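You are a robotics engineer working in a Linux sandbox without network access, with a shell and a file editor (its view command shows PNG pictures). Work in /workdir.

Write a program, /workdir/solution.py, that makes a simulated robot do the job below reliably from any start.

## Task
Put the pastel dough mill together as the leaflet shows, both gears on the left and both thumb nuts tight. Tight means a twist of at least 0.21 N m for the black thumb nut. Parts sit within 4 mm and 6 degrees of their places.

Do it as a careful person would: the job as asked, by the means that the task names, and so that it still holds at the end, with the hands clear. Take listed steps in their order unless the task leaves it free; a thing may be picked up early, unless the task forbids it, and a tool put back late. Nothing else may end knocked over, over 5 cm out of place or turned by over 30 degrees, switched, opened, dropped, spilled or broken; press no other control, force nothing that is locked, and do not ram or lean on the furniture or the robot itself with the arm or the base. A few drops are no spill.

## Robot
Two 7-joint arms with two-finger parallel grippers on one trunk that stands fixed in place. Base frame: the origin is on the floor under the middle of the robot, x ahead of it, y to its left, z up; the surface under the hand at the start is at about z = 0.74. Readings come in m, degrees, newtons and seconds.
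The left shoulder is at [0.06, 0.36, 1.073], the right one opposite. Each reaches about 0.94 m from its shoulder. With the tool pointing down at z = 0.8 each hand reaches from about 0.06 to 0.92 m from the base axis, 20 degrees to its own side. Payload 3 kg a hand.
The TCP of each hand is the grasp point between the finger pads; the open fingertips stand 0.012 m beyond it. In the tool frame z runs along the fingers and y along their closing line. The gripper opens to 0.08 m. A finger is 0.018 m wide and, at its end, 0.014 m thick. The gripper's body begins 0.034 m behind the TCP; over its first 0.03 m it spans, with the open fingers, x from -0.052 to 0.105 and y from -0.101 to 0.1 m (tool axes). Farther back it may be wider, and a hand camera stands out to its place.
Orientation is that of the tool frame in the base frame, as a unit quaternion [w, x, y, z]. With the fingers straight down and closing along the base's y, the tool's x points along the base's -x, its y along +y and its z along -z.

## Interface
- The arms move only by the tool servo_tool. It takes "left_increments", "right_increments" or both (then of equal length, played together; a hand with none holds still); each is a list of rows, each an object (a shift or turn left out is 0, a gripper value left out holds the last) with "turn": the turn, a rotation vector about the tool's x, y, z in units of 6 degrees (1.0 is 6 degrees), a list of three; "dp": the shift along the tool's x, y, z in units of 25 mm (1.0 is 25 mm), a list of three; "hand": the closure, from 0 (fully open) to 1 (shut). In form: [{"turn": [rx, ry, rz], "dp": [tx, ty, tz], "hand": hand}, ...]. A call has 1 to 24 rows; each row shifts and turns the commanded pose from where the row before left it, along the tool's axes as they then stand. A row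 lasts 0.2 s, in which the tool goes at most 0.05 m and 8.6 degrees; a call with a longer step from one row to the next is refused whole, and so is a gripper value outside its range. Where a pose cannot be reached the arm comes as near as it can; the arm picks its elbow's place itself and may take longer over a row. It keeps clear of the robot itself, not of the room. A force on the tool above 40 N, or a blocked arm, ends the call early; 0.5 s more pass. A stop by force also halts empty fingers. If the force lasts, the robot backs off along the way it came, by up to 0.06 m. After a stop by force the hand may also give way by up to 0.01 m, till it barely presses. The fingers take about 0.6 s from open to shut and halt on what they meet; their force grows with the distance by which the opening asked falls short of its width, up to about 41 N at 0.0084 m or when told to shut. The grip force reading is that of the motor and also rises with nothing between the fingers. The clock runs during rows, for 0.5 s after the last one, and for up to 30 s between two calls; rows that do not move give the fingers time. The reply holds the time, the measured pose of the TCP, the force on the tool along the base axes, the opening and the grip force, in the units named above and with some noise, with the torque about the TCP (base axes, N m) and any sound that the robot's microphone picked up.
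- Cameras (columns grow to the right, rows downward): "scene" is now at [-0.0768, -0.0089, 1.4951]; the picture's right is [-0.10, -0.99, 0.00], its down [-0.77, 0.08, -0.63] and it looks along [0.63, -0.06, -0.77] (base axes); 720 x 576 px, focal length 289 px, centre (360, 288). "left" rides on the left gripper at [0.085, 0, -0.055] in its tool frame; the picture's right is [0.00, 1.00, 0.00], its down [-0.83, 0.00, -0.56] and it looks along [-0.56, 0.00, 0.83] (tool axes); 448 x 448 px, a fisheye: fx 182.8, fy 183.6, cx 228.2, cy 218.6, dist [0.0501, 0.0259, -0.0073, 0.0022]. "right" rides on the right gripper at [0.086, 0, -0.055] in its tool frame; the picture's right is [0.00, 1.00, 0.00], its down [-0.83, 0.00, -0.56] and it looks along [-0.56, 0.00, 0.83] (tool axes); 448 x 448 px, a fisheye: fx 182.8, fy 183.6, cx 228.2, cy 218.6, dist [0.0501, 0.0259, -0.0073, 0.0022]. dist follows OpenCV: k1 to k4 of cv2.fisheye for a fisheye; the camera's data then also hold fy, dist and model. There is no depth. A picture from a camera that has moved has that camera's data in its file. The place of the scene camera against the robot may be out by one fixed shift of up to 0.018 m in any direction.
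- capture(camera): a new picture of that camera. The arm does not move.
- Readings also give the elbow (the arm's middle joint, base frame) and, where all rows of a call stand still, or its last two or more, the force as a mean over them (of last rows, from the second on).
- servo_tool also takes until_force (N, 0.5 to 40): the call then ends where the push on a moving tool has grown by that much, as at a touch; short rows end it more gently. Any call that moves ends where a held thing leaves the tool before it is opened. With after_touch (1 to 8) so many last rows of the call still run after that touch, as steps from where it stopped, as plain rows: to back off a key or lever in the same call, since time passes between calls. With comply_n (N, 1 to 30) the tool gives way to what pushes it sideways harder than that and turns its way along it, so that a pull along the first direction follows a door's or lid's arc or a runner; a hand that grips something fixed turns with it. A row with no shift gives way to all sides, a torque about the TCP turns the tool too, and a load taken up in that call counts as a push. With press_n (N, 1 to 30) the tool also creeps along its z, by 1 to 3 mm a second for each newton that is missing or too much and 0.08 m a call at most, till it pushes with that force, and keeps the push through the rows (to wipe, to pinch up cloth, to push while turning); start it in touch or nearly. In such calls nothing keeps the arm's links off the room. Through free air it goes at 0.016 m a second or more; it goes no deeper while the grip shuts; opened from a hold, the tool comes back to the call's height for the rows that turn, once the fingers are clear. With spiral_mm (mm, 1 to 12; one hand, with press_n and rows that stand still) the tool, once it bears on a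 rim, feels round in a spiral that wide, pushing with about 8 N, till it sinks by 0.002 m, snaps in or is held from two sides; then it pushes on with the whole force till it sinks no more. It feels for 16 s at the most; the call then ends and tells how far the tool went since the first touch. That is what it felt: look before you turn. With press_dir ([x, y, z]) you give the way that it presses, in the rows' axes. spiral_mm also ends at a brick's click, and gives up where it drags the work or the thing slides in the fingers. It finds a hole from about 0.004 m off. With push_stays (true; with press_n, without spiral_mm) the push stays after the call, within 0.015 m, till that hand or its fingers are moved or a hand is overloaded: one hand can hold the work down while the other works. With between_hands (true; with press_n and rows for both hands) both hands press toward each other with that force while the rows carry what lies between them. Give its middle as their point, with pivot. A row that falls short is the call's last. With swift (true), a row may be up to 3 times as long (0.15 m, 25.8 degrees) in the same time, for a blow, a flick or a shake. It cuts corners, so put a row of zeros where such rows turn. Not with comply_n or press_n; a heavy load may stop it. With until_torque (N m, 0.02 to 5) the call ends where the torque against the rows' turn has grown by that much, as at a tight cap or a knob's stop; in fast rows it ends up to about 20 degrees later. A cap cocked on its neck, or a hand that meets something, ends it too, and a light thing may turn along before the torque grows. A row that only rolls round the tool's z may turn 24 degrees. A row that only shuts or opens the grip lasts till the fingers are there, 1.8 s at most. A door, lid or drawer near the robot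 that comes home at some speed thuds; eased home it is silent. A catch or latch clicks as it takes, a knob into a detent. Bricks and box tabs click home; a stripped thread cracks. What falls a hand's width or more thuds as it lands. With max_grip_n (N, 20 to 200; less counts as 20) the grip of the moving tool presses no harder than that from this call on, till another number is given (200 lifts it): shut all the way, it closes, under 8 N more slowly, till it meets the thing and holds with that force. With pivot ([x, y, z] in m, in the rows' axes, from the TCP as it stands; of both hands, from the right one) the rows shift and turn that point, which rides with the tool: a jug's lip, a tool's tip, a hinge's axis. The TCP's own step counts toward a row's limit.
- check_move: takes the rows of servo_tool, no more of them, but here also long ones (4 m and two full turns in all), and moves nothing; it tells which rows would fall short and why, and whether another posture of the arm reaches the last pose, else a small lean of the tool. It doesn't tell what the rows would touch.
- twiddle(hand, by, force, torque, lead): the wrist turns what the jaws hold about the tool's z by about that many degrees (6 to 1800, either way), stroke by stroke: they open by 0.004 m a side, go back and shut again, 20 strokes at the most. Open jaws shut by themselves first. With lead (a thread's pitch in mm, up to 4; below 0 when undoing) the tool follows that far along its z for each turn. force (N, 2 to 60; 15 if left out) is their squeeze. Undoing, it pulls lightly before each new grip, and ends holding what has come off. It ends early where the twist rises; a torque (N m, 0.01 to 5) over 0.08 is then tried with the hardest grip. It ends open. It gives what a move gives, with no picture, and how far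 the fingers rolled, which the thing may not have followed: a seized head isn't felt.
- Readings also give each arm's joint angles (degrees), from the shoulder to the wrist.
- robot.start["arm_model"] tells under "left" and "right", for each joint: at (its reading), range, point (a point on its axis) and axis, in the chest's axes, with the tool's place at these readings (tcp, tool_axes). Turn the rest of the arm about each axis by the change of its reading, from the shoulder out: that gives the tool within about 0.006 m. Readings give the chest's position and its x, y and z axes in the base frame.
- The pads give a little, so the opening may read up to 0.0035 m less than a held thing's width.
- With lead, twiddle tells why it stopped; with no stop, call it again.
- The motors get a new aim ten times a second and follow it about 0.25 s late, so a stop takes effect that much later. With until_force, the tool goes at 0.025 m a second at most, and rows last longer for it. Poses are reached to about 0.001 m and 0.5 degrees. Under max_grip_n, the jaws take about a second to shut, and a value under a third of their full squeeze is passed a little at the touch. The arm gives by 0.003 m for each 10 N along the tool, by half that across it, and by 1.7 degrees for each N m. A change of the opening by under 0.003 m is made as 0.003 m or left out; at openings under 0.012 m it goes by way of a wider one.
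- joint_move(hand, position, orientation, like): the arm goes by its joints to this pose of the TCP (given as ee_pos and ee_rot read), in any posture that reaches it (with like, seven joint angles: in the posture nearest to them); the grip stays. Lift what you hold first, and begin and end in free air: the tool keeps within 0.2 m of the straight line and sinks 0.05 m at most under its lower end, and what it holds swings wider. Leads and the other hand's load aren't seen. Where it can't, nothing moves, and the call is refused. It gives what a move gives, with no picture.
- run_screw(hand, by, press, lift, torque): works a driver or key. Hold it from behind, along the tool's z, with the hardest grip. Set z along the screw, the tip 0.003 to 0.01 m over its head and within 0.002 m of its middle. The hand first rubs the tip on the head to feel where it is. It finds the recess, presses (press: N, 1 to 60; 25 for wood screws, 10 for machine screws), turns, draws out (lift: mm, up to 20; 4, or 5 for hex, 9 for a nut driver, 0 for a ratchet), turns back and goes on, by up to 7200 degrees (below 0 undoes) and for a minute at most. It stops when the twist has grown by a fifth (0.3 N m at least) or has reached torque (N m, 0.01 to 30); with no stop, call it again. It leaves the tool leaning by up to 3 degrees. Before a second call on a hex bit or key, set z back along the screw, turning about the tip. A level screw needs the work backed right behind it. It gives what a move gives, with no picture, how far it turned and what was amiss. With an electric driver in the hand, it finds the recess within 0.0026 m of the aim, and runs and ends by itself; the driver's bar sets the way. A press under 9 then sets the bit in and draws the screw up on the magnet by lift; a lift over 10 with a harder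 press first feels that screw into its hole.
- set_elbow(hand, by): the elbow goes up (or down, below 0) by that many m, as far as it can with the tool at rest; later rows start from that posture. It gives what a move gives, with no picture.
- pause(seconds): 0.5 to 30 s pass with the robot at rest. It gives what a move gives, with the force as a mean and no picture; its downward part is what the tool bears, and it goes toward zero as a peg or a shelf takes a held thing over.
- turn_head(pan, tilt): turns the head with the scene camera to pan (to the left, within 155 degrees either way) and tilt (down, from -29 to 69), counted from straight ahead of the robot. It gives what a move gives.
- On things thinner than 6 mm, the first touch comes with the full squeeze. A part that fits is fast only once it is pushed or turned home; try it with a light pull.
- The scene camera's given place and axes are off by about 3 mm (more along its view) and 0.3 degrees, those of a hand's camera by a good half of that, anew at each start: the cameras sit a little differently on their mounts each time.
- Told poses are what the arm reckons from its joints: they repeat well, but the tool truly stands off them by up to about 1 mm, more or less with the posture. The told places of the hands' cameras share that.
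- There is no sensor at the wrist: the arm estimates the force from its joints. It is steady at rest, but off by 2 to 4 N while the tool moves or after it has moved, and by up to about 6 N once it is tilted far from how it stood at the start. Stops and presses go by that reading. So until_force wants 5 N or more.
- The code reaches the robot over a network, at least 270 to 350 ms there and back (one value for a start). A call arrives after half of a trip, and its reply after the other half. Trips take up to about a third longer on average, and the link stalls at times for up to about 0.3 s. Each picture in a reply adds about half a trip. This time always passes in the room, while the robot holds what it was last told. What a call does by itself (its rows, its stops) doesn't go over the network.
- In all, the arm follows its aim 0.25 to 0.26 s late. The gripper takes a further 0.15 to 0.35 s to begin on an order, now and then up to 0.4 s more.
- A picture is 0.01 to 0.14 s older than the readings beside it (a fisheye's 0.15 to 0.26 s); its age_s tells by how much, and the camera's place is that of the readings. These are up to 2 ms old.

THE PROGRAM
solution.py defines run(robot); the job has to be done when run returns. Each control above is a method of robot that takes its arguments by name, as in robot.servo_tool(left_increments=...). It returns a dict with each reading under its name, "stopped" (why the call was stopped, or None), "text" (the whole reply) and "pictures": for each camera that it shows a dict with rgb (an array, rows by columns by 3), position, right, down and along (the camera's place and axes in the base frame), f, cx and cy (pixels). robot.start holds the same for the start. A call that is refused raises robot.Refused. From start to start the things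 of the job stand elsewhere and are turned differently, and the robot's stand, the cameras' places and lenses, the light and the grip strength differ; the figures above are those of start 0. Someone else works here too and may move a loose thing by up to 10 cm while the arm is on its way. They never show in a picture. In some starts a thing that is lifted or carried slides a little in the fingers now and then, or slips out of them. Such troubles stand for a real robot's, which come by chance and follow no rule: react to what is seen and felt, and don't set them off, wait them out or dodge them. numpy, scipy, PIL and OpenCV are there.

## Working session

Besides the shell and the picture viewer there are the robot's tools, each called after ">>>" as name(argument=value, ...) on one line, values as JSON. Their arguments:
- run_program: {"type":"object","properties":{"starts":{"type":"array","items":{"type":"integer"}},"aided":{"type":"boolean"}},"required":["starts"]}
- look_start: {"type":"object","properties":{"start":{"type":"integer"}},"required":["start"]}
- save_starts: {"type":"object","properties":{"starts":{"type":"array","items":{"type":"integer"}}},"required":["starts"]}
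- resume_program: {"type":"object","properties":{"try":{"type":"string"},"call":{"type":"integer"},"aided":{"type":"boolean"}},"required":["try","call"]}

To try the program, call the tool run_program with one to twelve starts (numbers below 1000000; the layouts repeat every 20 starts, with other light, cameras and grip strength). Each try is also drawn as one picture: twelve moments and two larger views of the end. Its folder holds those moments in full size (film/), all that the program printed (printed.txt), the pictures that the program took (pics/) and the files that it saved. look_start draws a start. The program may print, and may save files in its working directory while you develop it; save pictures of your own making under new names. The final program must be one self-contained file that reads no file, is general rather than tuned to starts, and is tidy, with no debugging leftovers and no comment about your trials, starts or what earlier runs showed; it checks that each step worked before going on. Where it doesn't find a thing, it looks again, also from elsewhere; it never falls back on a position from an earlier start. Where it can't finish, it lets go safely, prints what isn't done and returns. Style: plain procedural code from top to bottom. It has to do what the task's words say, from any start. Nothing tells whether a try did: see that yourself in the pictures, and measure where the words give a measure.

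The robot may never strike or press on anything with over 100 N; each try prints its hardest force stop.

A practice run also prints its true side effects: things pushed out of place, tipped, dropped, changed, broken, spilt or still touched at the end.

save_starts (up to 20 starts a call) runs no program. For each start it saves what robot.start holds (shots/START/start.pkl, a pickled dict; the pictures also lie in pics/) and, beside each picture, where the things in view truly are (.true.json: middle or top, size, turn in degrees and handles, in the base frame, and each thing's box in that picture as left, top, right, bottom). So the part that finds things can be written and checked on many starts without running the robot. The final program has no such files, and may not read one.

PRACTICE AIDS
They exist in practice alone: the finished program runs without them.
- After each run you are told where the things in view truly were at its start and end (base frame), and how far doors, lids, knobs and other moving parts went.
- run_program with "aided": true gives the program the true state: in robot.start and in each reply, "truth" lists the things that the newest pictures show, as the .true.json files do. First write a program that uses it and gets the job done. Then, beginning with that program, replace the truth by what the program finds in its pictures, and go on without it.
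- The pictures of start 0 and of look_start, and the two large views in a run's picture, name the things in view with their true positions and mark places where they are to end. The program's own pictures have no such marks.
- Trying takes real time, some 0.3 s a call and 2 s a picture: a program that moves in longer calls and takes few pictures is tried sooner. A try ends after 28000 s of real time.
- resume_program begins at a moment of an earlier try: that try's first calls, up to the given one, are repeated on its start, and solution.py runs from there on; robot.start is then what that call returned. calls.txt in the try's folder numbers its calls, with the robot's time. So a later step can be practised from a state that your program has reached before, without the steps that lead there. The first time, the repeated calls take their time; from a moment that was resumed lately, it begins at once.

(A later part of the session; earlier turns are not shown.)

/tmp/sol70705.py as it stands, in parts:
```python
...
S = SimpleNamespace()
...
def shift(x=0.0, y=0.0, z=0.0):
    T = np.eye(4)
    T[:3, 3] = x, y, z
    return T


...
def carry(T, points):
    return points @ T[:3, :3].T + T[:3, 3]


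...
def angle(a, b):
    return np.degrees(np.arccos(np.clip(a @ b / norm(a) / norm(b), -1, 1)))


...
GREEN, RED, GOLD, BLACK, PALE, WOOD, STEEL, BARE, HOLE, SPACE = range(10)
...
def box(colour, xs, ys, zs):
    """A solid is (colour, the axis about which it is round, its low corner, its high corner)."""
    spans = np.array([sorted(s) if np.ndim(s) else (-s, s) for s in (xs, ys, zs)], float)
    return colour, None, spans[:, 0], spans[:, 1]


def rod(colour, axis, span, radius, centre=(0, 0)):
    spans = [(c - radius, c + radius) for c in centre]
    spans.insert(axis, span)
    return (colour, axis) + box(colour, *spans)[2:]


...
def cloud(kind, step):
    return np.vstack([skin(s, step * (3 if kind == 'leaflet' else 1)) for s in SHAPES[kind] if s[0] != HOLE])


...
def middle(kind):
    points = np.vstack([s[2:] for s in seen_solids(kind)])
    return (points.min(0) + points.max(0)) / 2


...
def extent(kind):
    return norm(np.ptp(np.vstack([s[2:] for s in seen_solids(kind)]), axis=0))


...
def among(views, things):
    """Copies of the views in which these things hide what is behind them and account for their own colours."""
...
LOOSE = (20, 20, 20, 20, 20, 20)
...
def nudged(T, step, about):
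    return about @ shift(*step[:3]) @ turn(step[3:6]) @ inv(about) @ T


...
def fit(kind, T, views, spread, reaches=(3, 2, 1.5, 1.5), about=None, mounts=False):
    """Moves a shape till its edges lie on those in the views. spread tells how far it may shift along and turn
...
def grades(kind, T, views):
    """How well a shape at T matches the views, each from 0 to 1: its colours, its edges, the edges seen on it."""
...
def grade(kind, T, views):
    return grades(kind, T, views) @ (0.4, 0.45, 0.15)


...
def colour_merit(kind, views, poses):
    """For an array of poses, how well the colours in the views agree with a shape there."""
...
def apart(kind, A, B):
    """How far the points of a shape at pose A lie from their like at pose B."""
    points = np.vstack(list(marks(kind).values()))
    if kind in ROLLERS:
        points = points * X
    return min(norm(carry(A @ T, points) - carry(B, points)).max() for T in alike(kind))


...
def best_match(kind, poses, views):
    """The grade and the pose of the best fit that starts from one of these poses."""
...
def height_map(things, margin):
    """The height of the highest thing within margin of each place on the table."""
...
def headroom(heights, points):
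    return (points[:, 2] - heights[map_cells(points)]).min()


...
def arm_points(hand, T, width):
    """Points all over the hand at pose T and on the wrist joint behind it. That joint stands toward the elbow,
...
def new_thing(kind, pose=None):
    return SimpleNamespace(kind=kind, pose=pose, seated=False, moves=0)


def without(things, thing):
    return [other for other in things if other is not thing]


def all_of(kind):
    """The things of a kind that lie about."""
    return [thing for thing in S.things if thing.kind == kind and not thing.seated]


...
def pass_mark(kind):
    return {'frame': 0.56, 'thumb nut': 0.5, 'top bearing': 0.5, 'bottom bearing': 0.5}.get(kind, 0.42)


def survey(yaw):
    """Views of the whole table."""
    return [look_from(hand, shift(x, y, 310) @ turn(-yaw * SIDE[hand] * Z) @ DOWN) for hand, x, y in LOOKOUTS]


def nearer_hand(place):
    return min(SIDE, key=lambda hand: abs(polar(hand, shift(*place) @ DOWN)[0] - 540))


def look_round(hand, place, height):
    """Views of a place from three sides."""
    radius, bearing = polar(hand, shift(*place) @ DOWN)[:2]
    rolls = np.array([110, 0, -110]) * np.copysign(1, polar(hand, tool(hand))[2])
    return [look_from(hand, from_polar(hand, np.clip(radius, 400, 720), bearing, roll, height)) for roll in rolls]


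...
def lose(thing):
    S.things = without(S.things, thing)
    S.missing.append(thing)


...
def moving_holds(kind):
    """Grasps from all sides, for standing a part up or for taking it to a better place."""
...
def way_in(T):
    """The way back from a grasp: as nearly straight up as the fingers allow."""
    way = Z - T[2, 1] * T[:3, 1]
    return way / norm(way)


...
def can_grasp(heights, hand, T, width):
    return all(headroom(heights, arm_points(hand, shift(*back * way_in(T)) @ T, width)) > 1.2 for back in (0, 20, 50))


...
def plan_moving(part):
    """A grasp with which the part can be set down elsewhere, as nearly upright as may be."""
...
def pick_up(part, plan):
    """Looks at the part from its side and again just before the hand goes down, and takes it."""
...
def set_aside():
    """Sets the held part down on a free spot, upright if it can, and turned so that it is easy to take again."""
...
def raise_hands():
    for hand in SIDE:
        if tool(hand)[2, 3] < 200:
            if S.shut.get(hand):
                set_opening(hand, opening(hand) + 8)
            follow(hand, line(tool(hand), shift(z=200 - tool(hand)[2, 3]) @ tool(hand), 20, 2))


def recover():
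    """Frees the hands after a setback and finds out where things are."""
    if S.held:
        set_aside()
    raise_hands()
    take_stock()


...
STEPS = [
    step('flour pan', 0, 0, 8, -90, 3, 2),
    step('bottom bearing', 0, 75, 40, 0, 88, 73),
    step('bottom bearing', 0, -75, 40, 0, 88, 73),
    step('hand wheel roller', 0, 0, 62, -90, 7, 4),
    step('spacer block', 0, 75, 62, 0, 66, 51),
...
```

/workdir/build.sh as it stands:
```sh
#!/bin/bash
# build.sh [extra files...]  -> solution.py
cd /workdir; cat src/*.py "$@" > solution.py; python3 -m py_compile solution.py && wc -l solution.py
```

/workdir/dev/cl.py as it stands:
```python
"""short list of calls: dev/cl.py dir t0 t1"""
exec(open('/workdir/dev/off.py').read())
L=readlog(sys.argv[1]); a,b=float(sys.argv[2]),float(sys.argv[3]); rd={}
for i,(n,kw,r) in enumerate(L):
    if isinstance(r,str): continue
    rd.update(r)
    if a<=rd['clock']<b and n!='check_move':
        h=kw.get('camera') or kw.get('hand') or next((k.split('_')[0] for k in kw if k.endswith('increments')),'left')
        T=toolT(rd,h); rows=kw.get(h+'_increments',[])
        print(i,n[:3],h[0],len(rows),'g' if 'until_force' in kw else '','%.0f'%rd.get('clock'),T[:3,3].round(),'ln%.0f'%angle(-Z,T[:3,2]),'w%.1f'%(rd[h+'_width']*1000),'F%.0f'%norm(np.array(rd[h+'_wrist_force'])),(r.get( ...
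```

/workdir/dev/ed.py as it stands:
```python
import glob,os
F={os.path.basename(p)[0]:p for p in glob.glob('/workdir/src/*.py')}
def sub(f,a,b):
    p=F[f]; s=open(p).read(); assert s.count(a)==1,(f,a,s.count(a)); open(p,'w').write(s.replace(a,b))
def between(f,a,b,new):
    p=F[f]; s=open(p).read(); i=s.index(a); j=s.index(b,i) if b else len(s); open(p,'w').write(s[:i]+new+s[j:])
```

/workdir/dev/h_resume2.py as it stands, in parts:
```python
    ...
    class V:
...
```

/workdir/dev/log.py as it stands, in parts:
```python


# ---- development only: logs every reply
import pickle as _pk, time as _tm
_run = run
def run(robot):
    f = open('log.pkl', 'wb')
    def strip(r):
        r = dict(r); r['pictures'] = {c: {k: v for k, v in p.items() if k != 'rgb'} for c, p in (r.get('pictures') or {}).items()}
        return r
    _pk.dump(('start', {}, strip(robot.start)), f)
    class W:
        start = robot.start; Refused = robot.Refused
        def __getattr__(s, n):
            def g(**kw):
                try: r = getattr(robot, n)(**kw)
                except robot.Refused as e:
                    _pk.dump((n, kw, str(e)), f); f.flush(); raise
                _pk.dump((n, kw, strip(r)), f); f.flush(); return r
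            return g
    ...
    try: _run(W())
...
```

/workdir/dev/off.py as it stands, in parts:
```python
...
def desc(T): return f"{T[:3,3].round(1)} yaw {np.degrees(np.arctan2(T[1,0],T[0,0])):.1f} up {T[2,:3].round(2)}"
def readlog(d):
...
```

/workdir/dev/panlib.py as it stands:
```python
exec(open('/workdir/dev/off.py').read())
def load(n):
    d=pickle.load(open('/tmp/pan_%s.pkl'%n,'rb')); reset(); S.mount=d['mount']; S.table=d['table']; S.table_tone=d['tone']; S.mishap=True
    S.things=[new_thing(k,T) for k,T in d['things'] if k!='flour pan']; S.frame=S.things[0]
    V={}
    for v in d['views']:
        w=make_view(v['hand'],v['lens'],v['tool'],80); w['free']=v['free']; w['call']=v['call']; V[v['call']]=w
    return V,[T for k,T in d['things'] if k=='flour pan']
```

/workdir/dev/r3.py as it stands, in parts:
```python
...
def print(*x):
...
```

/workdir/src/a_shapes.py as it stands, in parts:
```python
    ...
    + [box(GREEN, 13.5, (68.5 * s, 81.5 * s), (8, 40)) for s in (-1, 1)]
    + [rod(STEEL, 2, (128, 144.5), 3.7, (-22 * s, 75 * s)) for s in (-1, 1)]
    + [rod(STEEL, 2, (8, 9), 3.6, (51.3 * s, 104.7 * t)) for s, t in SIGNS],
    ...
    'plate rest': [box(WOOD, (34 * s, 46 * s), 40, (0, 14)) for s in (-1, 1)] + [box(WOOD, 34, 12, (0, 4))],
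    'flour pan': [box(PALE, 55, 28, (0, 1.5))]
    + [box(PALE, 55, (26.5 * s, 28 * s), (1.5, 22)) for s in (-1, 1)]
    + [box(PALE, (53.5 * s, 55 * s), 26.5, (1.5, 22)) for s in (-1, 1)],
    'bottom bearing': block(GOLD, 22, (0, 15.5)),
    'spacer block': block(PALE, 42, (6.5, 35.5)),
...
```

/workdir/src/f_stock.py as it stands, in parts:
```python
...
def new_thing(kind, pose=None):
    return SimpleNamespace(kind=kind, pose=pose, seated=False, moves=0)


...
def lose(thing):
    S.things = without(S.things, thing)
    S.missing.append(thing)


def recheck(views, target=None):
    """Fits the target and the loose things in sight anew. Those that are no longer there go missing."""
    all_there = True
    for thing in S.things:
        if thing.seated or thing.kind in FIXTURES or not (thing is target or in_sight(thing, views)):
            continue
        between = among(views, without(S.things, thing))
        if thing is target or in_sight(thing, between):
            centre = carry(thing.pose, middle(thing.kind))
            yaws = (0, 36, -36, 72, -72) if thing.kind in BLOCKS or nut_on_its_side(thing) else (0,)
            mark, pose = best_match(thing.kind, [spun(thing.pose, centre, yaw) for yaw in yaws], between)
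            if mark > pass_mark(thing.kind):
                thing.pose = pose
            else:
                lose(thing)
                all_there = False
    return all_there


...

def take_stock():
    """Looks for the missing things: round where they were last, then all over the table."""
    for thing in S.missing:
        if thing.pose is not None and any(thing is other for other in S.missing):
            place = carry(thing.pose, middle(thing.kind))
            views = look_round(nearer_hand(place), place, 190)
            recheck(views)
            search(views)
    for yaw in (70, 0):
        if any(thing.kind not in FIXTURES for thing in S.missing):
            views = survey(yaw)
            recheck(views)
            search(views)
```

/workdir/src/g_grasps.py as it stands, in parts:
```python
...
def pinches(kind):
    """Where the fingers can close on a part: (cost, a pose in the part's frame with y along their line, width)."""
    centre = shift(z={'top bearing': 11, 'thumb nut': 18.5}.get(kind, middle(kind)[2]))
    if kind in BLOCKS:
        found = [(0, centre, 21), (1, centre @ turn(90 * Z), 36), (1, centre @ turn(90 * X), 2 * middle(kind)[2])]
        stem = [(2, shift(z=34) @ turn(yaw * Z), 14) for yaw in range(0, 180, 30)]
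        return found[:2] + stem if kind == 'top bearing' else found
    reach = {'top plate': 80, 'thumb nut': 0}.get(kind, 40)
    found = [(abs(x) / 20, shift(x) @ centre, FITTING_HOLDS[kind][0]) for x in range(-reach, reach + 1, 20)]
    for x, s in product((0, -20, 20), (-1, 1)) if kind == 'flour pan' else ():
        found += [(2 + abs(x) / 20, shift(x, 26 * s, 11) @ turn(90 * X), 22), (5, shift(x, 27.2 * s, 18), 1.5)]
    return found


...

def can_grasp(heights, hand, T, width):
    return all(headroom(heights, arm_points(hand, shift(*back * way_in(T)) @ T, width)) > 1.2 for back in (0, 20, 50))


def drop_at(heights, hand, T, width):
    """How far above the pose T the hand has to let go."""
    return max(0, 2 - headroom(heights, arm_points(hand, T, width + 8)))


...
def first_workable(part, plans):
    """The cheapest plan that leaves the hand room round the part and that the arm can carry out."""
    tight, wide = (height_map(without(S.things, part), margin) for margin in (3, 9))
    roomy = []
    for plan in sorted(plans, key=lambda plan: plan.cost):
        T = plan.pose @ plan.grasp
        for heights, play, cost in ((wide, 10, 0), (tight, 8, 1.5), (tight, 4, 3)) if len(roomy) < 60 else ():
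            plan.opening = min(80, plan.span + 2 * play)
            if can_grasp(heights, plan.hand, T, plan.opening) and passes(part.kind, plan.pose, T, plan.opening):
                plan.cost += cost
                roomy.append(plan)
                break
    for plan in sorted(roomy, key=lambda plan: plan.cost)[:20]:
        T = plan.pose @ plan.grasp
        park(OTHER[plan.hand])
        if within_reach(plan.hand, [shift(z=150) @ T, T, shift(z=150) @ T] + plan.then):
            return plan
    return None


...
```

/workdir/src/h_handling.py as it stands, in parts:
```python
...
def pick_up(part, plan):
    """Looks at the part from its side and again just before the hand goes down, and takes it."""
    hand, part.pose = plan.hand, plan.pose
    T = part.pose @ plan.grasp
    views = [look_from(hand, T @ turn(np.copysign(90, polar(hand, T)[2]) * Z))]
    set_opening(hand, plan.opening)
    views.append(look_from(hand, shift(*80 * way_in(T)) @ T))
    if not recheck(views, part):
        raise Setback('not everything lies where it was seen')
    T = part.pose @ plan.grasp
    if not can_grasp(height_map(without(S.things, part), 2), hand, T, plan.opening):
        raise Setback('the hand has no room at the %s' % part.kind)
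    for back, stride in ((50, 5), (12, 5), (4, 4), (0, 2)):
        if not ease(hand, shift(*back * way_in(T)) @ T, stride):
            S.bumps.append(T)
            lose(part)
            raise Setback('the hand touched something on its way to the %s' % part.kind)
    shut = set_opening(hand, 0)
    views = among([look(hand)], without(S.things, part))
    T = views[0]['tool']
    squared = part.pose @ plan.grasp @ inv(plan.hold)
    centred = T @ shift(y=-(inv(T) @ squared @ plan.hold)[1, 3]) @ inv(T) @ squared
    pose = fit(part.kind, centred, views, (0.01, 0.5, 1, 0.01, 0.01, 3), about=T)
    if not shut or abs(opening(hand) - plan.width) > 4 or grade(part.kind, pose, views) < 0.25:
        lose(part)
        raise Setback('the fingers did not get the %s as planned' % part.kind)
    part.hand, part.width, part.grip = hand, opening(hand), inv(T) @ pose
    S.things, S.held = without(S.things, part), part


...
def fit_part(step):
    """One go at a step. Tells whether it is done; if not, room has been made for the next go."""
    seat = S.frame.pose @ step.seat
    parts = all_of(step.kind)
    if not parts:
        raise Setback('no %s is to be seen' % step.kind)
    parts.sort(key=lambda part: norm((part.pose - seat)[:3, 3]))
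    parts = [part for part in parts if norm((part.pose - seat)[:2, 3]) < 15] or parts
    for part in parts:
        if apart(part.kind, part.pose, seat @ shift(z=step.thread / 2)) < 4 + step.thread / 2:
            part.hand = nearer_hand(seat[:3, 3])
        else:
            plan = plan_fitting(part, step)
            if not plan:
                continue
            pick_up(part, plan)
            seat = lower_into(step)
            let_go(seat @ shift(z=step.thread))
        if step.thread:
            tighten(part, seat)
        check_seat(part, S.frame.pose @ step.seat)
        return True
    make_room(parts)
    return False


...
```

```bash
cd /workdir; cat > /tmp/e3.py <<'E'
exec(open('/workdir/dev/ed.py').read())
sub('a','''    'flour pan': [box(PALE, 55, 28, (0, 1.5))]
    + [box(PALE, 55, (26.5 * s, 28 * s), (1.5, 22)) for s in (-1, 1)]
    + [box(PALE, (53.5 * s, 55 * s), 26.5, (1.5, 22)) for s in (-1, 1)],
''','''    'flour pan': [box(PALE, 55, 28, (0, 1))] + [box(PALE, 55, (25 * s, 28 * s), (1, 22)) for s in (-1, 1)]
    + [box(PALE, (52 * s, 55 * s), 25, (1, 22)) for s in (-1, 1)],
''')
sub('a','''    + [rod(STEEL, 2, (128, 144.5)''','''    + [box(SPACE, *spans, (8, 11)) for s in (-1, 1) for spans in (((29 * s, 31 * s), 58), (31, (56 * s, 58 * s)))]
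    + [rod(STEEL, 2, (128, 144.5)''')
sub('g','(5, shift(x, 27.2 * s, 18), 1.5)','(5, shift(x, 26.5 * s, 18), 2)')
E
python3 /tmp/e3.py; cat > /tmp/a6.py <<'E'
exec(open('/workdir/dev/panlib.py').read())
k='flour pan'; V,P=load('036'); print(desc(P[0]),carry(P[0],middle(k)))
for calls in ((42,44,46),(3,5,7,10,12,14,16,18,21,25,27,30),(34,37)):
    vs=among([V[c] for c in calls],S.things); rng=np.random.default_rng(0); T=P[0]; g=grade(k,T,vs); print(calls,'start %.2f'%g); t0=time.time()
    for i in range(80):
        A=nudged(T,rng.normal(0,(6,6,6,10,10,10)),shift(*carry(T,middle(k))))
        A=fit(k,A,vs,LOOSE,(8,6,4,3,2,1.5)); h=grade(k,A,vs)
        if h>g+0.01: T,g=A,h; print('  ',i,'%.2f'%g,carry(T,middle(k)).round(),'tilt %.0f'%angle(Z,T[:3,2]),T[2,:3].round(2),'foot %.0f'%carry(T,cloud(k,4.0))[:,2].min())
    print('  %.0f s'%(time.time()-t0),grades(k,T,vs))
E
python3 /tmp/a6.py
```

```text
[739.6 -76.3  19.9] yaw 101.4 up [-0.    0.69  0.72] [747.07 -74.75  27.78]
(42, 44, 46) start 0.26
   0 0.31 [746. -74.  33.] tilt 33 [-0.05  0.54  0.84] foot 6
   2 0.40 [730. -75.  25.] tilt 31 [-0.13  0.51  0.85] foot -6
   19 0.47 [733. -80.  32.] tilt 43 [0.16 0.66 0.73] foot -3
   65 0.48 [735. -80.  36.] tilt 54 [0.16 0.79 0.58] foot -2
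   77 0.50 [729. -73.  38.] tilt 45 [0.2  0.68 0.71] foot 1
  6 s [0.63 0.38 0.53]
(3, 5, 7, 10, 12, 14, 16, 18, 21, 25, 27, 30) start 0.43
   0 0.46 [743. -74.  34.] tilt 43 [0.08 0.68 0.73] foot 3
   5 0.69 [733. -75.  40.] tilt 55 [0.25 0.78 0.58] foot -2
  14 s [0.81 0.62 0.61]
(34, 37) start 0.18
   2 0.24 [733. -76.  20.] tilt 41 [-0.16  0.63  0.76] foot -15
   4 0.25 [739. -75.  16.] tilt 41 [-0.33  0.56  0.76] foot -26
   10 0.27 [736. -81.  27.] tilt 44 [-0.4   0.57  0.72] foot -19
   17 0.29 [735. -87.  31.] tilt 50 [-0.62  0.45  0.65] foot -22
   24 0.30 [738. -90.  20.] tilt 48 [-0.68  0.3   0.67] foot -33
   51 0.32 [737. -94.  20.] tilt 45 [-0.66  0.25  0.71] foot -31
  5 s [0.34 0.27 0.42]
```

```bash
cd /workdir; cat > /tmp/a6.py <<'E'
exec(open('/workdir/dev/panlib.py').read())
k='flour pan'; V,P=load('036'); print(sorted(V))
vs=among([V[c] for c in sorted(V)[:12]],S.things)
best=None
rng=np.random.default_rng(0); T=P[0]; g=0
for i in range(12):
    A=nudged(T,rng.normal(0,(6,6,6,10,10,10)),shift(*carry(T,middle(k)))); A=fit(k,A,vs,LOOSE,(8,6,4,3,2,1.5)); h=grade(k,A,vs)
    if h>g: T,g=A,h
TRUE=T; print('%.2f'%g)
def jig(T,vs,rng,mode):
    g=grade(k,T,vs)
    for i in range(30):
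        about=shift(*carry(T,middle(k)))
        if mode==0: A=nudged(T,rng.normal(0,(6,6,6,10,10,10)),about)
        else:
            poses=np.array([nudged(T,s,about) for s in rng.normal(0,np.array((6,6,6,10,10,10))*mode[1],(mode[0],6))])
            A=poses[colour_merit(k,vs,poses).argmax()]
        A=fit(k,A,vs,LOOSE,(8,6,4,3,2,1.5)); h=grade(k,A,vs)
        if h>g: T,g=A,h
    return T,g
for calls in ((42,44,46),(48,50,52,55,57,59),(76,78,80),(85,88)):
    vs=among([V[c] for c in calls],S.things); print(calls,'true %.2f'%grade(k,fit(k,TRUE,vs,LOOSE),vs))
    for mode in (0,(20,1),(100,1.5)):
        t0=time.time(); r=[jig(P[0],vs,np.random.default_rng(s),mode) for s in range(5)]
        print('  ',mode,['%.2f/%.0f'%(g,apart(k,T,TRUE)) for T,g in r],'%.1f s'%((time.time()-t0)/5))
E
python3 /tmp/a6.py
```

```text
[3, 5, 7, 10, 12, 14, 16, 18, 21, 25, 27, 30, 34, 37, 42, 44, 46, 48, 50, 52, 55, 57, 59, 62, 64, 66, 69, 71, 73, 76, 78, 80, 85, 88]
0.69
(42, 44, 46) true 0.58
   0 ['0.52/14', '0.46/21', '0.42/53', '0.58/3', '0.45/13'] 2.1 s
   (20, 1) ['0.57/3', '0.36/72', '0.54/5', '0.58/4', '0.41/78'] 2.0 s
   (100, 1.5) ['0.53/8', '0.43/35', '0.39/78', '0.57/3', '0.35/58'] 2.1 s
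(48, 50, 52, 55, 57, 59) true 0.60
   0 ['0.55/10', '0.59/2', '0.48/18', '0.60/2', '0.44/32'] 2.9 s
   (20, 1) ['0.60/2', '0.47/19', '0.43/50', '0.60/2', '0.58/3'] 2.7 s
   (100, 1.5) ['0.41/109', '0.46/19', '0.58/3', '0.36/54', '0.35/48'] 2.6 s
(76, 78, 80) true 0.69
   0 ['0.68/8', '0.67/18', '0.64/46', '0.69/16', '0.68/8'] 0.9 s
   (20, 1) ['0.69/7', '0.70/5', '0.69/5', '0.69/11', '0.68/7'] 0.9 s
   (100, 1.5) ['0.69/6', '0.69/16', '0.69/7', '0.69/8', '0.68/9'] 1.0 s
(85, 88) true 0.39
   0 ['0.30/56', '0.33/29', '0.30/31', '0.30/31', '0.30/48'] 2.0 s
   (20, 1) ['0.31/33', '0.41/38', '0.35/31', '0.36/45', '0.41/5'] 1.9 s
   (100, 1.5) ['0.29/47', '0.35/29', '0.38/33', '0.37/79', '0.37/41'] 1.8 s
```

```bash
cd /workdir; cat > /tmp/e4.py <<'E'
exec(open('/workdir/dev/ed.py').read())
open(F['c'],'a').write('''

def shaken_match(kind, T, views):
    """The grade and the pose of the best fit near T, for a part that may lean on something at any slant."""
    mark, size = grade(kind, T, views), extent(kind)
    for step in np.random.default_rng(len(views)).normal(0, [min(size / 15, 6)] * 3 + [min(1200 / size, 15)] * 3, (80, 6)):
        pose = fit(kind, nudged(T, step, shift(*carry(T, middle(kind)))), views, LOOSE, (8, 6, 4, 3, 2, 1.5))
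        mark, T = max((mark, T), (grade(kind, pose, views), pose), key=lambda match: match[0])
    return mark, T
''')
sub('f',"seated=False, moves=0)","seated=False, moves=0, losses=0)")
sub('f','''    S.things = without(S.things, thing)
    S.missing.append(thing)
''','''    thing.losses += 1
    S.things = without(S.things, thing)
    S.missing.append(thing)
''')
sub('f','''    """Fits the target and the loose things in sight anew. Those that are no longer there go missing."""''',
'''    """Fits the target and the loose things in sight anew. Those that are no longer there go missing. A thing that
    was lost and found again may be hard to see, so less is asked of it."""''')
sub('f',"            if mark > pass_mark(thing.kind):\n                thing.pose = pose","            if mark > pass_mark(thing.kind) - 0.09 * min(thing.losses, 2):\n                thing.pose = pose")
between('f',"        if mark > pass_mark(thing.kind):\n            found","def take_stock",'''        if S.mishap and pass_mark(thing.kind) - 0.12 < mark < 0.6:
            leaning = shaken_match(thing.kind, pose, views)
            if leaning[0] > max(mark, pass_mark(thing.kind)) + 0.05:
                mark, pose = leaning
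        if mark > pass_mark(thing.kind):
            thing.pose, found = pose, [thing]
            if thing.kind == 'top plate' and abs(pose[2, 3] - 14) < 2 and not all_of('plate rest'):
                found.append(new_thing('plate rest', shift(z=-14) @ pose))
            S.missing, S.things, views = without(S.missing, thing), S.things + found, among(views, found)


''')
between('g','def can_grasp','def drop_at','''def can_grasp(heights, plan, T):
    """Whether the hand has room to come down open to the pose T, and to shut there."""
    stages = [(0, plan.opening), (20, plan.opening), (50, plan.opening), (0, plan.width)]
    return all(headroom(heights, arm_points(plan.hand, shift(*back * way_in(T)) @ T, width)) > 1.2
               for back, width in stages)


''')
sub('g',"can_grasp(heights, plan.hand, T, plan.opening) and","can_grasp(heights, plan, T) and")
sub('h',"""    if not can_grasp(height_map(without(S.things, part), 2), hand, T, plan.opening):
""","""    S.bumps.append(T)
    if not can_grasp(height_map(without(S.things, part), 2), plan, T):
""")
sub('h',"            S.bumps.append(T)\n            lose(part)","            lose(part)")
sub('h',"    part.hand, part.width, part.grip = hand","    S.bumps.pop()\n    part.hand, part.width, part.grip = hand")
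sub('h',"""        if apart(part.kind, part.pose, seat @ shift(z=step.thread / 2)) < 4 + step.thread / 2:
""","""        fell_in = apart(part.kind, part.pose, seat @ shift(z=step.thread / 2)) < 4 + step.thread / 2
        if fell_in and part.kind != 'flour pan':
""")
E
python3 /tmp/e4.py; sed -i 's/S\.bumps/S.misses/g; s/\bbumps\b/misses/g' src/*.py dev/off.py; grep -n "bumped" src/*.py
cat > dev/h_pandata.py <<'E'


# ---- development only: turns the pan into each way of lying and saves views of it
import pickle
STEPS[:] = STEPS[:1]
_ways, _do, _goal = ways_down, do_step, [None]
def ways_down(kind, grip):
    w = _ways(kind, grip)
    if _goal[0] is None or kind != 'flour pan': return w
    return sorted([(c - 10 * (1 - r[2, 2]) + 12 * (abs(r[2, _goal[0][0]] * _goal[0][1] - 1) > 0.1 and (_goal[0][0] == 2 or abs(r[2, _goal[0][0]]) < 0.9)), p, r) for c, p, r in w], key=lambda x: x[0])
def do_step(step):
    for n, goal in enumerate(((0, 1), (1, 1), None, (0, 1), (2, -1))):
        _goal[0] = goal; moving_holds.cache_clear()
        for go in range(4):
            try:
                if S.missing or S.held: recover()
                part = all_of('flour pan')[0]; part.losses = 2
                plan = plan_moving(part); pick_up(part, plan); set_aside(); raise_hands()
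                up = part.pose[2, :3]
                if (up[2] > 0.9) if goal is None else (up[2] < -0.9) if goal[0] == 2 else abs(up[goal[0]]) > 0.9: break
            except (Setback, IndexError, AttributeError) as e: print('  %.0f' % S.read['clock'], str(e)[:40])
        else: print('goal missed', goal); continue
        place = carry(part.pose, middle(part.kind))
        views = look_round(nearer_hand(place), place, 190) + (survey(70) if n != 2 and n != 3 else [])
        pickle.dump(dict(things=[(t.kind, t.pose) for t in S.things], mount=S.mount, table=S.table, tone=S.table_tone,
            views=[dict(call=i, hand=v['hand'], lens=v['lens'], tool=v['tool'], free=v['free']) for i, v in enumerate(views)]), open('pan%d.pkl' % n, 'wb'))
        t = [t for t in S.read.get('truth', []) if t['name'] == 'flour pan']
        print(n, up.round(1), place.round(), '%.2f' % best_match(part.kind, [part.pose], among(views[:3], without(S.things, part)))[0], [(x['centre'], x['tilt']) for x in t])
    return True
E
./build.sh dev/log.py dev/h_pandata.py; awk 'length>120' src/*.py
```

```text
src/g_grasps.py:120:    """The grasps among holds that an arm could make on the part as it lies. Where the hand has bumped twice, it goes
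1596 solution.py
    for step in np.random.default_rng(len(views)).normal(0, [min(size / 15, 6)] * 3 + [min(1200 / size, 15)] * 3, (80, 6)):
```

>>> run_program(starts=[21,23,30,33,36,38], aided=true)

```text
start 21: the program ran to its end; ended at 293 s after 99 calls; force stops 0; side effects: none; picture: runs/039_start21/film.png
truly, at the start (base frame, m): flour pan middle [0.596, 0.276, 0.751], turned 98.0 degrees; bottom bearing middle [0.427, 0.25, 0.751], turned -124.0 degrees; bottom bearing middle [0.559, 0.124, 0.751], turned -72.0 degrees; hand wheel roller middle [0.747, -0.181, 0.769], turned 59.0 degrees; spacer block middle [0.724, -0.015, 0.761], turned -142.0 degrees; spacer block middle [0.618, 0.157, 0.761], turned 93.0 degrees; plain roller middle [0.543, -0.357, 0.78], turned -89.0 degrees; top bearing middle [0.516, 0.411, 0.761], turned 142.0 degrees; top bearing middle [0.5, 0.221, 0.761], turned 77.0 degrees; top plate middle [0.453, -0.076, 0.758], turned -84.0 degrees; black thumb nut middle [0.475, -0.219, 0.752], turned 86.0 degrees; black thumb nut middle [0.48, -0.31, 0.752], turned -69.0 degrees; roller rest middle [0.583, -0.363, 0.761], turned -89.0 degrees; wooden rest middle [0.453, -0.076, 0.747], turned -84.0 degrees; leaflet middle [0.955, 0.196, 0.873], turned -89.0 degrees
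truly, at the end (base frame, m): flour pan middle [0.68, 0.44, 0.768], turned -90.0 degrees; bottom bearing middle [0.427, 0.25, 0.751], turned -124.0 degrees; bottom bearing middle [0.559, 0.124, 0.751], turned -72.0 degrees; hand wheel roller middle [0.747, -0.181, 0.769], turned 59.0 degrees; spacer block middle [0.724, -0.015, 0.761], turned -142.0 degrees; spacer block middle [0.618, 0.157, 0.761], turned 93.0 degrees; plain roller middle [0.543, -0.357, 0.78], turned -89.0 degrees; top bearing middle [0.516, 0.411, 0.761], turned 142.0 degrees; top bearing middle [0.5, 0.221, 0.761], turned 77.0 degrees; top plate middle [0.453, -0.076, 0.758], turned -84.0 degrees; black thumb nut middle [0.475, -0.219, 0.752], turned 86.0 degrees; black thumb nut middle [0.48, -0.31, 0.752], turned -69.0 degrees
0 [-1.  0.  0.] [660. 360.  55.] 0.54 [([0.66, 0.361, 0.795], 90)]
At 287 s, the left arm was held up on its way.
Not done: flour pan
real 495 cpu 117

start 23: the program ran to its end; ended at 649 s after 214 calls; force stops 0; side effects: none; picture: runs/039_start23/film.png
truly, at the start (base frame, m): flour pan middle [0.501, 0.368, 0.751], turned -82.0 degrees; bottom bearing middle [0.592, -0.118, 0.751], turned 179.0 degrees; bottom bearing middle [0.62, 0.282, 0.751], turned -67.0 degrees; hand wheel roller middle [0.609, -0.281, 0.777], turned 58.0 degrees; spacer block middle [0.33, 0.171, 0.761], turned -118.0 degrees; spacer block middle [0.511, 0.202, 0.761], turned 177.0 degrees; plain roller middle [0.453, -0.273, 0.78], turned -89.0 degrees; top bearing middle [0.652, -0.06, 0.761], turned 80.0 degrees; top bearing middle [0.437, 0.255, 0.761], turned 25.0 degrees; top plate middle [0.377, 0.039, 0.758], turned -81.0 degrees; black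 thumb nut middle [0.347, -0.161, 0.752], turned -141.0 degrees; black thumb nut middle [0.384, -0.284, 0.752], turned -55.0 degrees; roller rest middle [0.493, -0.279, 0.761], turned -89.0 degrees; leaflet middle [0.802, 0.208, 0.873], turned -91.0 degrees; wooden rest middle [0.377, 0.039, 0.747], turned -81.0 degrees
truly, at the end (base frame, m): flour pan middle [0.58, 0.474, 0.751], turned 90.0 degrees; bottom bearing middle [0.592, -0.118, 0.751], turned 179.0 degrees; bottom bearing middle [0.62, 0.282, 0.751], turned -67.0 degrees; hand wheel roller middle [0.609, -0.281, 0.777], turned 58.0 degrees; spacer block middle [0.33, 0.171, 0.761], turned -118.0 degrees; spacer block middle [0.511, 0.202, 0.761], turned 177.0 degrees; plain roller middle [0.453, -0.273, 0.78], turned -89.0 degrees; top bearing middle [0.652, -0.06, 0.761], turned 80.0 degrees; top bearing middle [0.437, 0.255, 0.761], turned 25.0 degrees; top plate middle [0.377, 0.039, 0.758], turned -81.0 degrees; black thumb nut middle [0.347, -0.161, 0.752], turned -141.0 degrees; black thumb nut middle [0.384, -0.284, 0.752], turned -55.0 degrees
  126 the fingers did not get the flour pan as
0 [1. 0. 0.] [600. 520.  55.] 0.56 [([0.599, 0.519, 0.795], 90)]
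1 [ 0. -1.  0.] [580. 580.  28.] 0.61 [([0.58, 0.581, 0.768], 90)]
2 [0. 0. 1.] [580. 480.  11.] 0.75 [([0.579, 0.48, 0.751], 0)]
3 [1. 0. 0.] [580. 580.  55.] 0.53 [([0.579, 0.58, 0.795], 90)]
4 [-0.  0. -1.] [580. 480.  11.] 0.62 [([0.58, 0.474, 0.751], 180)]
The mill is together.
real 1014 cpu 254

start 30: the program ran to its end; ended at 706 s after 243 calls; force stops 0; side effects: none; picture: runs/039_start30/film.png
truly, at the start (base frame, m): flour pan middle [0.5, 0.148, 0.751], turned 112.0 degrees; bottom bearing middle [0.28, 0.181, 0.751], turned -126.0 degrees; bottom bearing middle [0.391, 0.24, 0.751], turned -124.0 degrees; hand wheel roller middle [0.619, -0.144, 0.769], turned 77.0 degrees; spacer block middle [0.598, 0.098, 0.761], turned -1.0 degrees; spacer block middle [0.353, 0.393, 0.761], turned 162.0 degrees; plain roller middle [0.398, -0.308, 0.78], turned -90.0 degrees; top bearing middle [0.387, 0.185, 0.761], turned -177.0 degrees; top bearing middle [0.341, 0.05, 0.761], turned 120.0 degrees; top plate middle [0.322, -0.084, 0.758], turned -78.0 degrees; black thumb nut middle [0.266, -0.261, 0.752], turned -26.0 degrees; black thumb nut middle [0.364, -0.438, 0.752], turned 84.0 degrees; roller rest middle [0.438, -0.315, 0.761], turned -90.0 degrees; leaflet middle [0.751, 0.267, 0.873], turned -84.0 degrees
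truly, at the end (base frame, m): flour pan middle [0.5, 0.359, 0.751], turned 89.0 degrees; bottom bearing middle [0.28, 0.181, 0.751], turned -126.0 degrees; bottom bearing middle [0.391, 0.24, 0.751], turned -124.0 degrees; hand wheel roller middle [0.619, -0.144, 0.769], turned 77.0 degrees; spacer block middle [0.598, 0.098, 0.761], turned -1.0 degrees; spacer block middle [0.353, 0.393, 0.761], turned 162.0 degrees; plain roller middle [0.398, -0.308, 0.78], turned -90.0 degrees; top bearing middle [0.387, 0.185, 0.761], turned -177.0 degrees; top bearing middle [0.341, 0.05, 0.761], turned 120.0 degrees; top plate middle [0.322, -0.084, 0.758], turned -78.0 degrees; black thumb nut middle [0.266, -0.261, 0.752], turned -26.0 degrees; black thumb nut middle [0.364, -0.438, 0.752], turned 84.0 degrees
  129 the fingers did not get the flour pan as
0 [1. 0. 0.] [500. 360.  55.] 0.50 [([0.499, 0.361, 0.795], 90)]
1 [ 0. -1.  0.] [500. 500.  28.] 0.60 [([0.505, 0.495, 0.768], 90)]
2 [0. 0. 1.] [500. 360.  11.] 0.63 [([0.499, 0.359, 0.751], 0)]
3 [-1.  0.  0.] [500. 500.  55.] 0.17 [([0.535, 0.44, 0.751], 0)]
  567 not everything lies where it was seen
goal missed (2, -1)
The mill is together.
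real 1052 cpu 272

start 33: the program ran to its end; ended at 713 s after 254 calls; force stops 0; side effects: none; picture: runs/039_start33/film.png
truly, at the start (base frame, m): flour pan middle [0.507, 0.357, 0.751], turned 90.0 degrees; bottom bearing middle [0.686, -0.1, 0.751], turned 62.0 degrees; bottom bearing middle [0.363, 0.146, 0.751], turned 68.0 degrees; hand wheel roller middle [0.67, -0.267, 0.769], turned 75.0 degrees; spacer block middle [0.557, 0.186, 0.761], turned 114.0 degrees; spacer block middle [0.531, 0.105, 0.761], turned 158.0 degrees; plain roller middle [0.466, -0.322, 0.78], turned -81.0 degrees; top bearing middle [0.339, 0.05, 0.761], turned 14.0 degrees; top bearing middle [0.643, 0.068, 0.761], turned 53.0 degrees; top plate middle [0.419, -0.05, 0.758], turned -100.0 degrees; black thumb nut middle [0.39, -0.355, 0.752], turned -52.0 degrees; black thumb nut middle [0.369, -0.436, 0.752], turned -137.0 degrees; roller rest middle [0.506, -0.322, 0.761], turned -81.0 degrees; leaflet middle [0.801, 0.213, 0.873], turned -92.0 degrees; wooden rest middle [0.419, -0.05, 0.747], turned -100.0 degrees
truly, at the end (base frame, m): flour pan middle [0.561, 0.342, 0.751], turned -90.0 degrees; bottom bearing middle [0.686, -0.1, 0.751], turned 62.0 degrees; bottom bearing middle [0.363, 0.146, 0.751], turned 68.0 degrees; hand wheel roller middle [0.67, -0.267, 0.769], turned 75.0 degrees; spacer block middle [0.557, 0.186, 0.761], turned 114.0 degrees; spacer block middle [0.531, 0.105, 0.761], turned 158.0 degrees; plain roller middle [0.466, -0.322, 0.78], turned -81.0 degrees; top bearing middle [0.339, 0.05, 0.761], turned 14.0 degrees; top bearing middle [0.643, 0.068, 0.761], turned 53.0 degrees; top plate middle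 [0.419, -0.05, 0.758], turned -100.0 degrees; black thumb nut middle [0.39, -0.355, 0.752], turned -52.0 degrees; black thumb nut middle [0.369, -0.436, 0.752], turned -137.0 degrees
0 [-1.  0.  0.] [560. 440.  55.] 0.55 [([0.56, 0.44, 0.795], 90)]
1 [ 0. -1.  0.] [560. 340.  28.] 0.54 [([0.56, 0.34, 0.768], 90)]
2 [0. 0. 1.] [560. 440.  11.] 0.74 [([0.56, 0.44, 0.751], 0)]
  442 the fingers did not get the flour pan as
3 [1. 0. 0.] [560. 360.  55.] 0.53 [([0.561, 0.359, 0.795], 90)]
  574 the flour pan slipped out of the fingers
goal missed (2, -1)
The mill is together.
real 990 cpu 264

start 36: the program ran to its end; ended at 633 s after 216 calls; force stops 0; side effects: none; picture: runs/039_start36/film.png
truly, at the start (base frame, m): flour pan middle [0.577, 0.296, 0.751], turned 121.0 degrees; bottom bearing middle [0.386, 0.367, 0.751], turned -107.0 degrees; bottom bearing middle [0.449, 0.443, 0.751], turned 163.0 degrees; hand wheel roller middle [0.561, 0.051, 0.769], turned 94.0 degrees; spacer block middle [0.313, 0.28, 0.761], turned -45.0 degrees; spacer block middle [0.374, 0.285, 0.761], turned -133.0 degrees; plain roller middle [0.42, -0.243, 0.78], turned -91.0 degrees; top bearing middle [0.318, 0.23, 0.761], turned -75.0 degrees; top bearing middle [0.334, 0.436, 0.761], turned 73.0 degrees; top plate middle [0.307, 0.036, 0.758], turned -109.0 degrees; black thumb nut middle [0.264, -0.154, 0.752], turned 116.0 degrees; black thumb nut middle [0.304, -0.224, 0.752], turned 50.0 degrees; leaflet middle [0.756, 0.342, 0.873], turned -91.0 degrees; roller rest middle [0.46, -0.25, 0.761], turned -91.0 degrees; wooden rest middle [0.307, 0.036, 0.747], turned -109.0 degrees
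truly, at the end (base frame, m): hand wheel roller middle [0.561, 0.051, 0.769], turned 94.0 degrees; spacer block middle [0.313, 0.28, 0.761], turned -45.0 degrees; spacer block middle [0.374, 0.285, 0.761], turned -133.0 degrees; plain roller middle [0.42, -0.243, 0.78], turned -91.0 degrees; top bearing middle [0.318, 0.23, 0.761], turned -75.0 degrees; top plate middle [0.307, 0.036, 0.758], turned -109.0 degrees; black thumb nut middle [0.264, -0.154, 0.752], turned 116.0 degrees; black thumb nut middle [0.304, -0.224, 0.752], turned 50.0 degrees
  123 the fingers did not get the flour pan as
0 [-1.  0.  0.] [520. 600.  55.] 0.46 [([0.52, 0.601, 0.795], 90)]
1 [ 0. -1.  0.] [460. 600.  28.] 0.63 [([0.461, 0.601, 0.768], 90)]
2 [0. 0. 1.] [520. 600.  11.] 0.69 [([0.519, 0.599, 0.751], 0)]
3 [-1.  0.  0.] [420. 600.  55.] 0.51 [([0.42, 0.601, 0.795], 90)]
4 [-0.  0. -1.] [520. 600.  11.] 0.61 [([0.522, 0.598, 0.751], 180)]
The mill is together.
real 1009 cpu 254

start 38: the program ran to its end; ended at 659 s after 221 calls; force stops 0; side effects: none; picture: runs/039_start38/film.png
truly, at the start (base frame, m): flour pan middle [0.582, 0.177, 0.751], turned -120.0 degrees; bottom bearing middle [0.603, -0.11, 0.751], turned 123.0 degrees; bottom bearing middle [0.565, 0.002, 0.751], turned -71.0 degrees; hand wheel roller middle [0.676, -0.247, 0.769], turned -9.0 degrees; spacer block middle [0.474, 0.26, 0.761], turned 88.0 degrees; spacer block middle [0.345, 0.106, 0.761], turned 132.0 degrees; plain roller middle [0.401, -0.261, 0.78], turned -87.0 degrees; top bearing middle [0.342, 0.254, 0.761], turned 175.0 degrees; top bearing middle [0.409, 0.265, 0.761], turned -9.0 degrees; top plate middle [0.286, -0.035, 0.758], turned -110.0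 degrees; black thumb nut middle [0.323, -0.254, 0.752], turned 86.0 degrees; black thumb nut middle [0.318, -0.381, 0.752], turned -91.0 degrees; leaflet middle [0.761, 0.24, 0.873], turned -93.0 degrees; roller rest middle [0.441, -0.265, 0.761], turned -87.0 degrees
truly, at the end (base frame, m): flour pan middle [0.542, 0.518, 0.751], turned -61.0 degrees; bottom bearing middle [0.603, -0.11, 0.751], turned 123.0 degrees; bottom bearing middle [0.565, 0.002, 0.751], turned -71.0 degrees; hand wheel roller middle [0.676, -0.247, 0.769], turned -9.0 degrees; spacer block middle [0.474, 0.26, 0.761], turned 88.0 degrees; spacer block middle [0.345, 0.106, 0.761], turned 132.0 degrees; plain roller middle [0.401, -0.261, 0.78], turned -87.0 degrees; top bearing middle [0.342, 0.254, 0.761], turned 175.0 degrees; top bearing middle [0.409, 0.265, 0.761], turned -9.0 degrees; top plate middle [0.286, -0.035, 0.758], turned -110.0 degrees; black thumb nut middle [0.323, -0.254, 0.752], turned 86.0 degrees; black thumb nut middle [0.318, -0.381, 0.752], turned -91.0 degrees
0 [1. 0. 0.] [520. 420.  55.] 0.12 [([0.52, 0.352, 0.751], 0)]
  236 not everything lies where it was seen
goal missed (1, 1)
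2 [0. 0. 1.] [540. 520.  11.] 0.67 [([0.54, 0.52, 0.751], 0)]
3 [1. 0. 0.] [520. 420.  55.] 0.52 [([0.52, 0.42, 0.795], 90)]
4 [-0.  0. -1.] [540. 520.  11.] 0.64 [([0.542, 0.518, 0.751], 180)]
The mill is together.
real 1018 cpu 265
```

```bash
cd /workdir
ls runs/039_start*/pan*.pkl | wc -l; for x in "23 120 127" "30 123 130" "33 436 443" "36 117 124" "21 262 296"; do set -- $x; echo "== $1"; python3 dev/cl.py runs/039_start$1 $2 $3; done; python3 - <<'E'
exec(open('/workdir/dev/off.py').read())
L=readlog('runs/039_start21')
for i,(n,kw,r) in enumerate(L):
    if not isinstance(r,str) and 'clock' in r and 255<r['clock']<290 and n=='servo_tool' and 'left_increments' in kw: print(i,r['left_joint angles'],r['left_elbow'],[ (k,v) for k,v in r.items() if 'reach' in k],r['stopped'])
E
```

```text
23
== 23
37 ser l 8 g 120 [502. 363.  30.] ln32 w76.0 F2  
38 ser l 3 g 122 [502. 364.  21.] ln32 w76.0 F2  
39 ser l 2 g 124 [502. 363.  18.] ln32 w76.0 F4  
40 ser l 1  126 [502. 363.  18.] ln32 w0.0 F3  
41 cap l 0  126 [502. 363.  18.] ln32 w0.0 F3  
== 30
38 ser l 8 g 124 [497. 152.  30.] ln32 w76.0 F1  
39 ser l 3 g 126 [498. 152.  21.] ln32 w76.0 F2  
40 ser l 2 g 127 [497. 152.  18.] ln32 w76.0 F2  
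41 ser l 1  129 [497. 151.  18.] ln32 w56.0 F3  
42 cap l 0  129 [497. 151.  18.] ln32 w56.0 F3  
== 33
139 ser l 8 g 437 [560. 446.  30.] ln32 w76.2 F1  
140 ser l 3 g 438 [560. 446.  21.] ln32 w76.2 F1  
141 ser l 2 g 440 [561. 445.  18.] ln32 w76.2 F1  
142 ser l 1  442 [561. 446.  18.] ln32 w55.9 F2  
143 cap l 0  442 [561. 446.  18.] ln32 w55.9 F2  
== 36
38 ser l 8 g 119 [576. 298.  29.] ln32 w76.0 F2  
39 ser l 2 g 120 [575. 299.  22.] ln32 w76.0 F1  
40 ser l 3 g 121 [577. 298.  18.] ln32 w76.0 F2  
41 ser l 1  123 [577. 298.  18.] ln32 w56.0 F2  
42 cap l 0  123 [577. 298.  18.] ln32 w56.0 F2  
== 21
88 ser l 13  264 [681. 440. 190.] ln0 w29.5 F1  
89 cap l 0  264 [681. 440. 190.] ln0 w29.5 F1  
90 ser l 19  269 [680. 440. 191.] ln0 w29.5 F2  
91 cap l 0  269 [680. 440. 191.] ln0 w29.5 F2  
92 ser l 19  274 [680. 440. 190.] ln0 w29.5 F2  
93 cap l 0  274 [680. 440. 190.] ln0 w29.5 F2  
94 ser l 23  280 [421. 299. 310.] ln0 w29.5 F2  
95 cap l 0  280 [421. 299. 310.] ln0 w29.5 F2  
96 ser l 11  284 [680. 300. 310.] ln0 w29.5 F1  
97 cap l 0  284 [680. 300. 310.] ln0 w29.5 F1  
98 ser l 12  287 [681.  11. 310.] ln0 w29.5 F2  
99 ser l 24  293 [400. 619. 347.] ln1 w29.5 F2  
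85 [134.9, -58.4, -124.8, 103.2, -88.5, 78.8, -40.0] [0.316, 0.52, 1.1978] [] None
86 [134.8, -58.4, -124.8, 103.2, -88.4, 78.7, -40.1] [0.315, 0.5211, 1.1991] [] None
87 [127.4, -46.4, -112.9, 105.6, -78.0, 84.8, -48.0] [0.273, 0.5131, 1.268] [] None
88 [110.3, -63.2, -99.6, 104.4, -65.5, 75.5, -118.4] [0.2359, 0.602, 1.2031] [] None
90 [113.8, -50.2, -109.4, 105.8, -53.1, 65.3, -13.3] [0.2358, 0.5671, 1.254] [] None
92 [122.9, -36.7, -124.0, 107.9, -36.9, 55.4, 88.0] [0.24, 0.513, 1.2989] [] None
94 [75.2, -59.2, -56.3, 148.5, -46.9, 79.4, -20.7] [0.0629, 0.6171, 1.274] [] None
96 [121.4, -47.5, -96.3, 100.3, -48.2, 78.3, -34.9] [0.254, 0.5211, 1.2801] [] None
98 [163.9, -65.7, -93.7, 72.8, -65.6, 94.0, -13.3] [0.362, 0.3611, 1.1979] [('left hand out of reach, approached as far as the arm can', 'row 9 (row 9: joint 1 at its end (1 is at the shoulder); short by 0.011 m and 0.0 degrees)')] None
```

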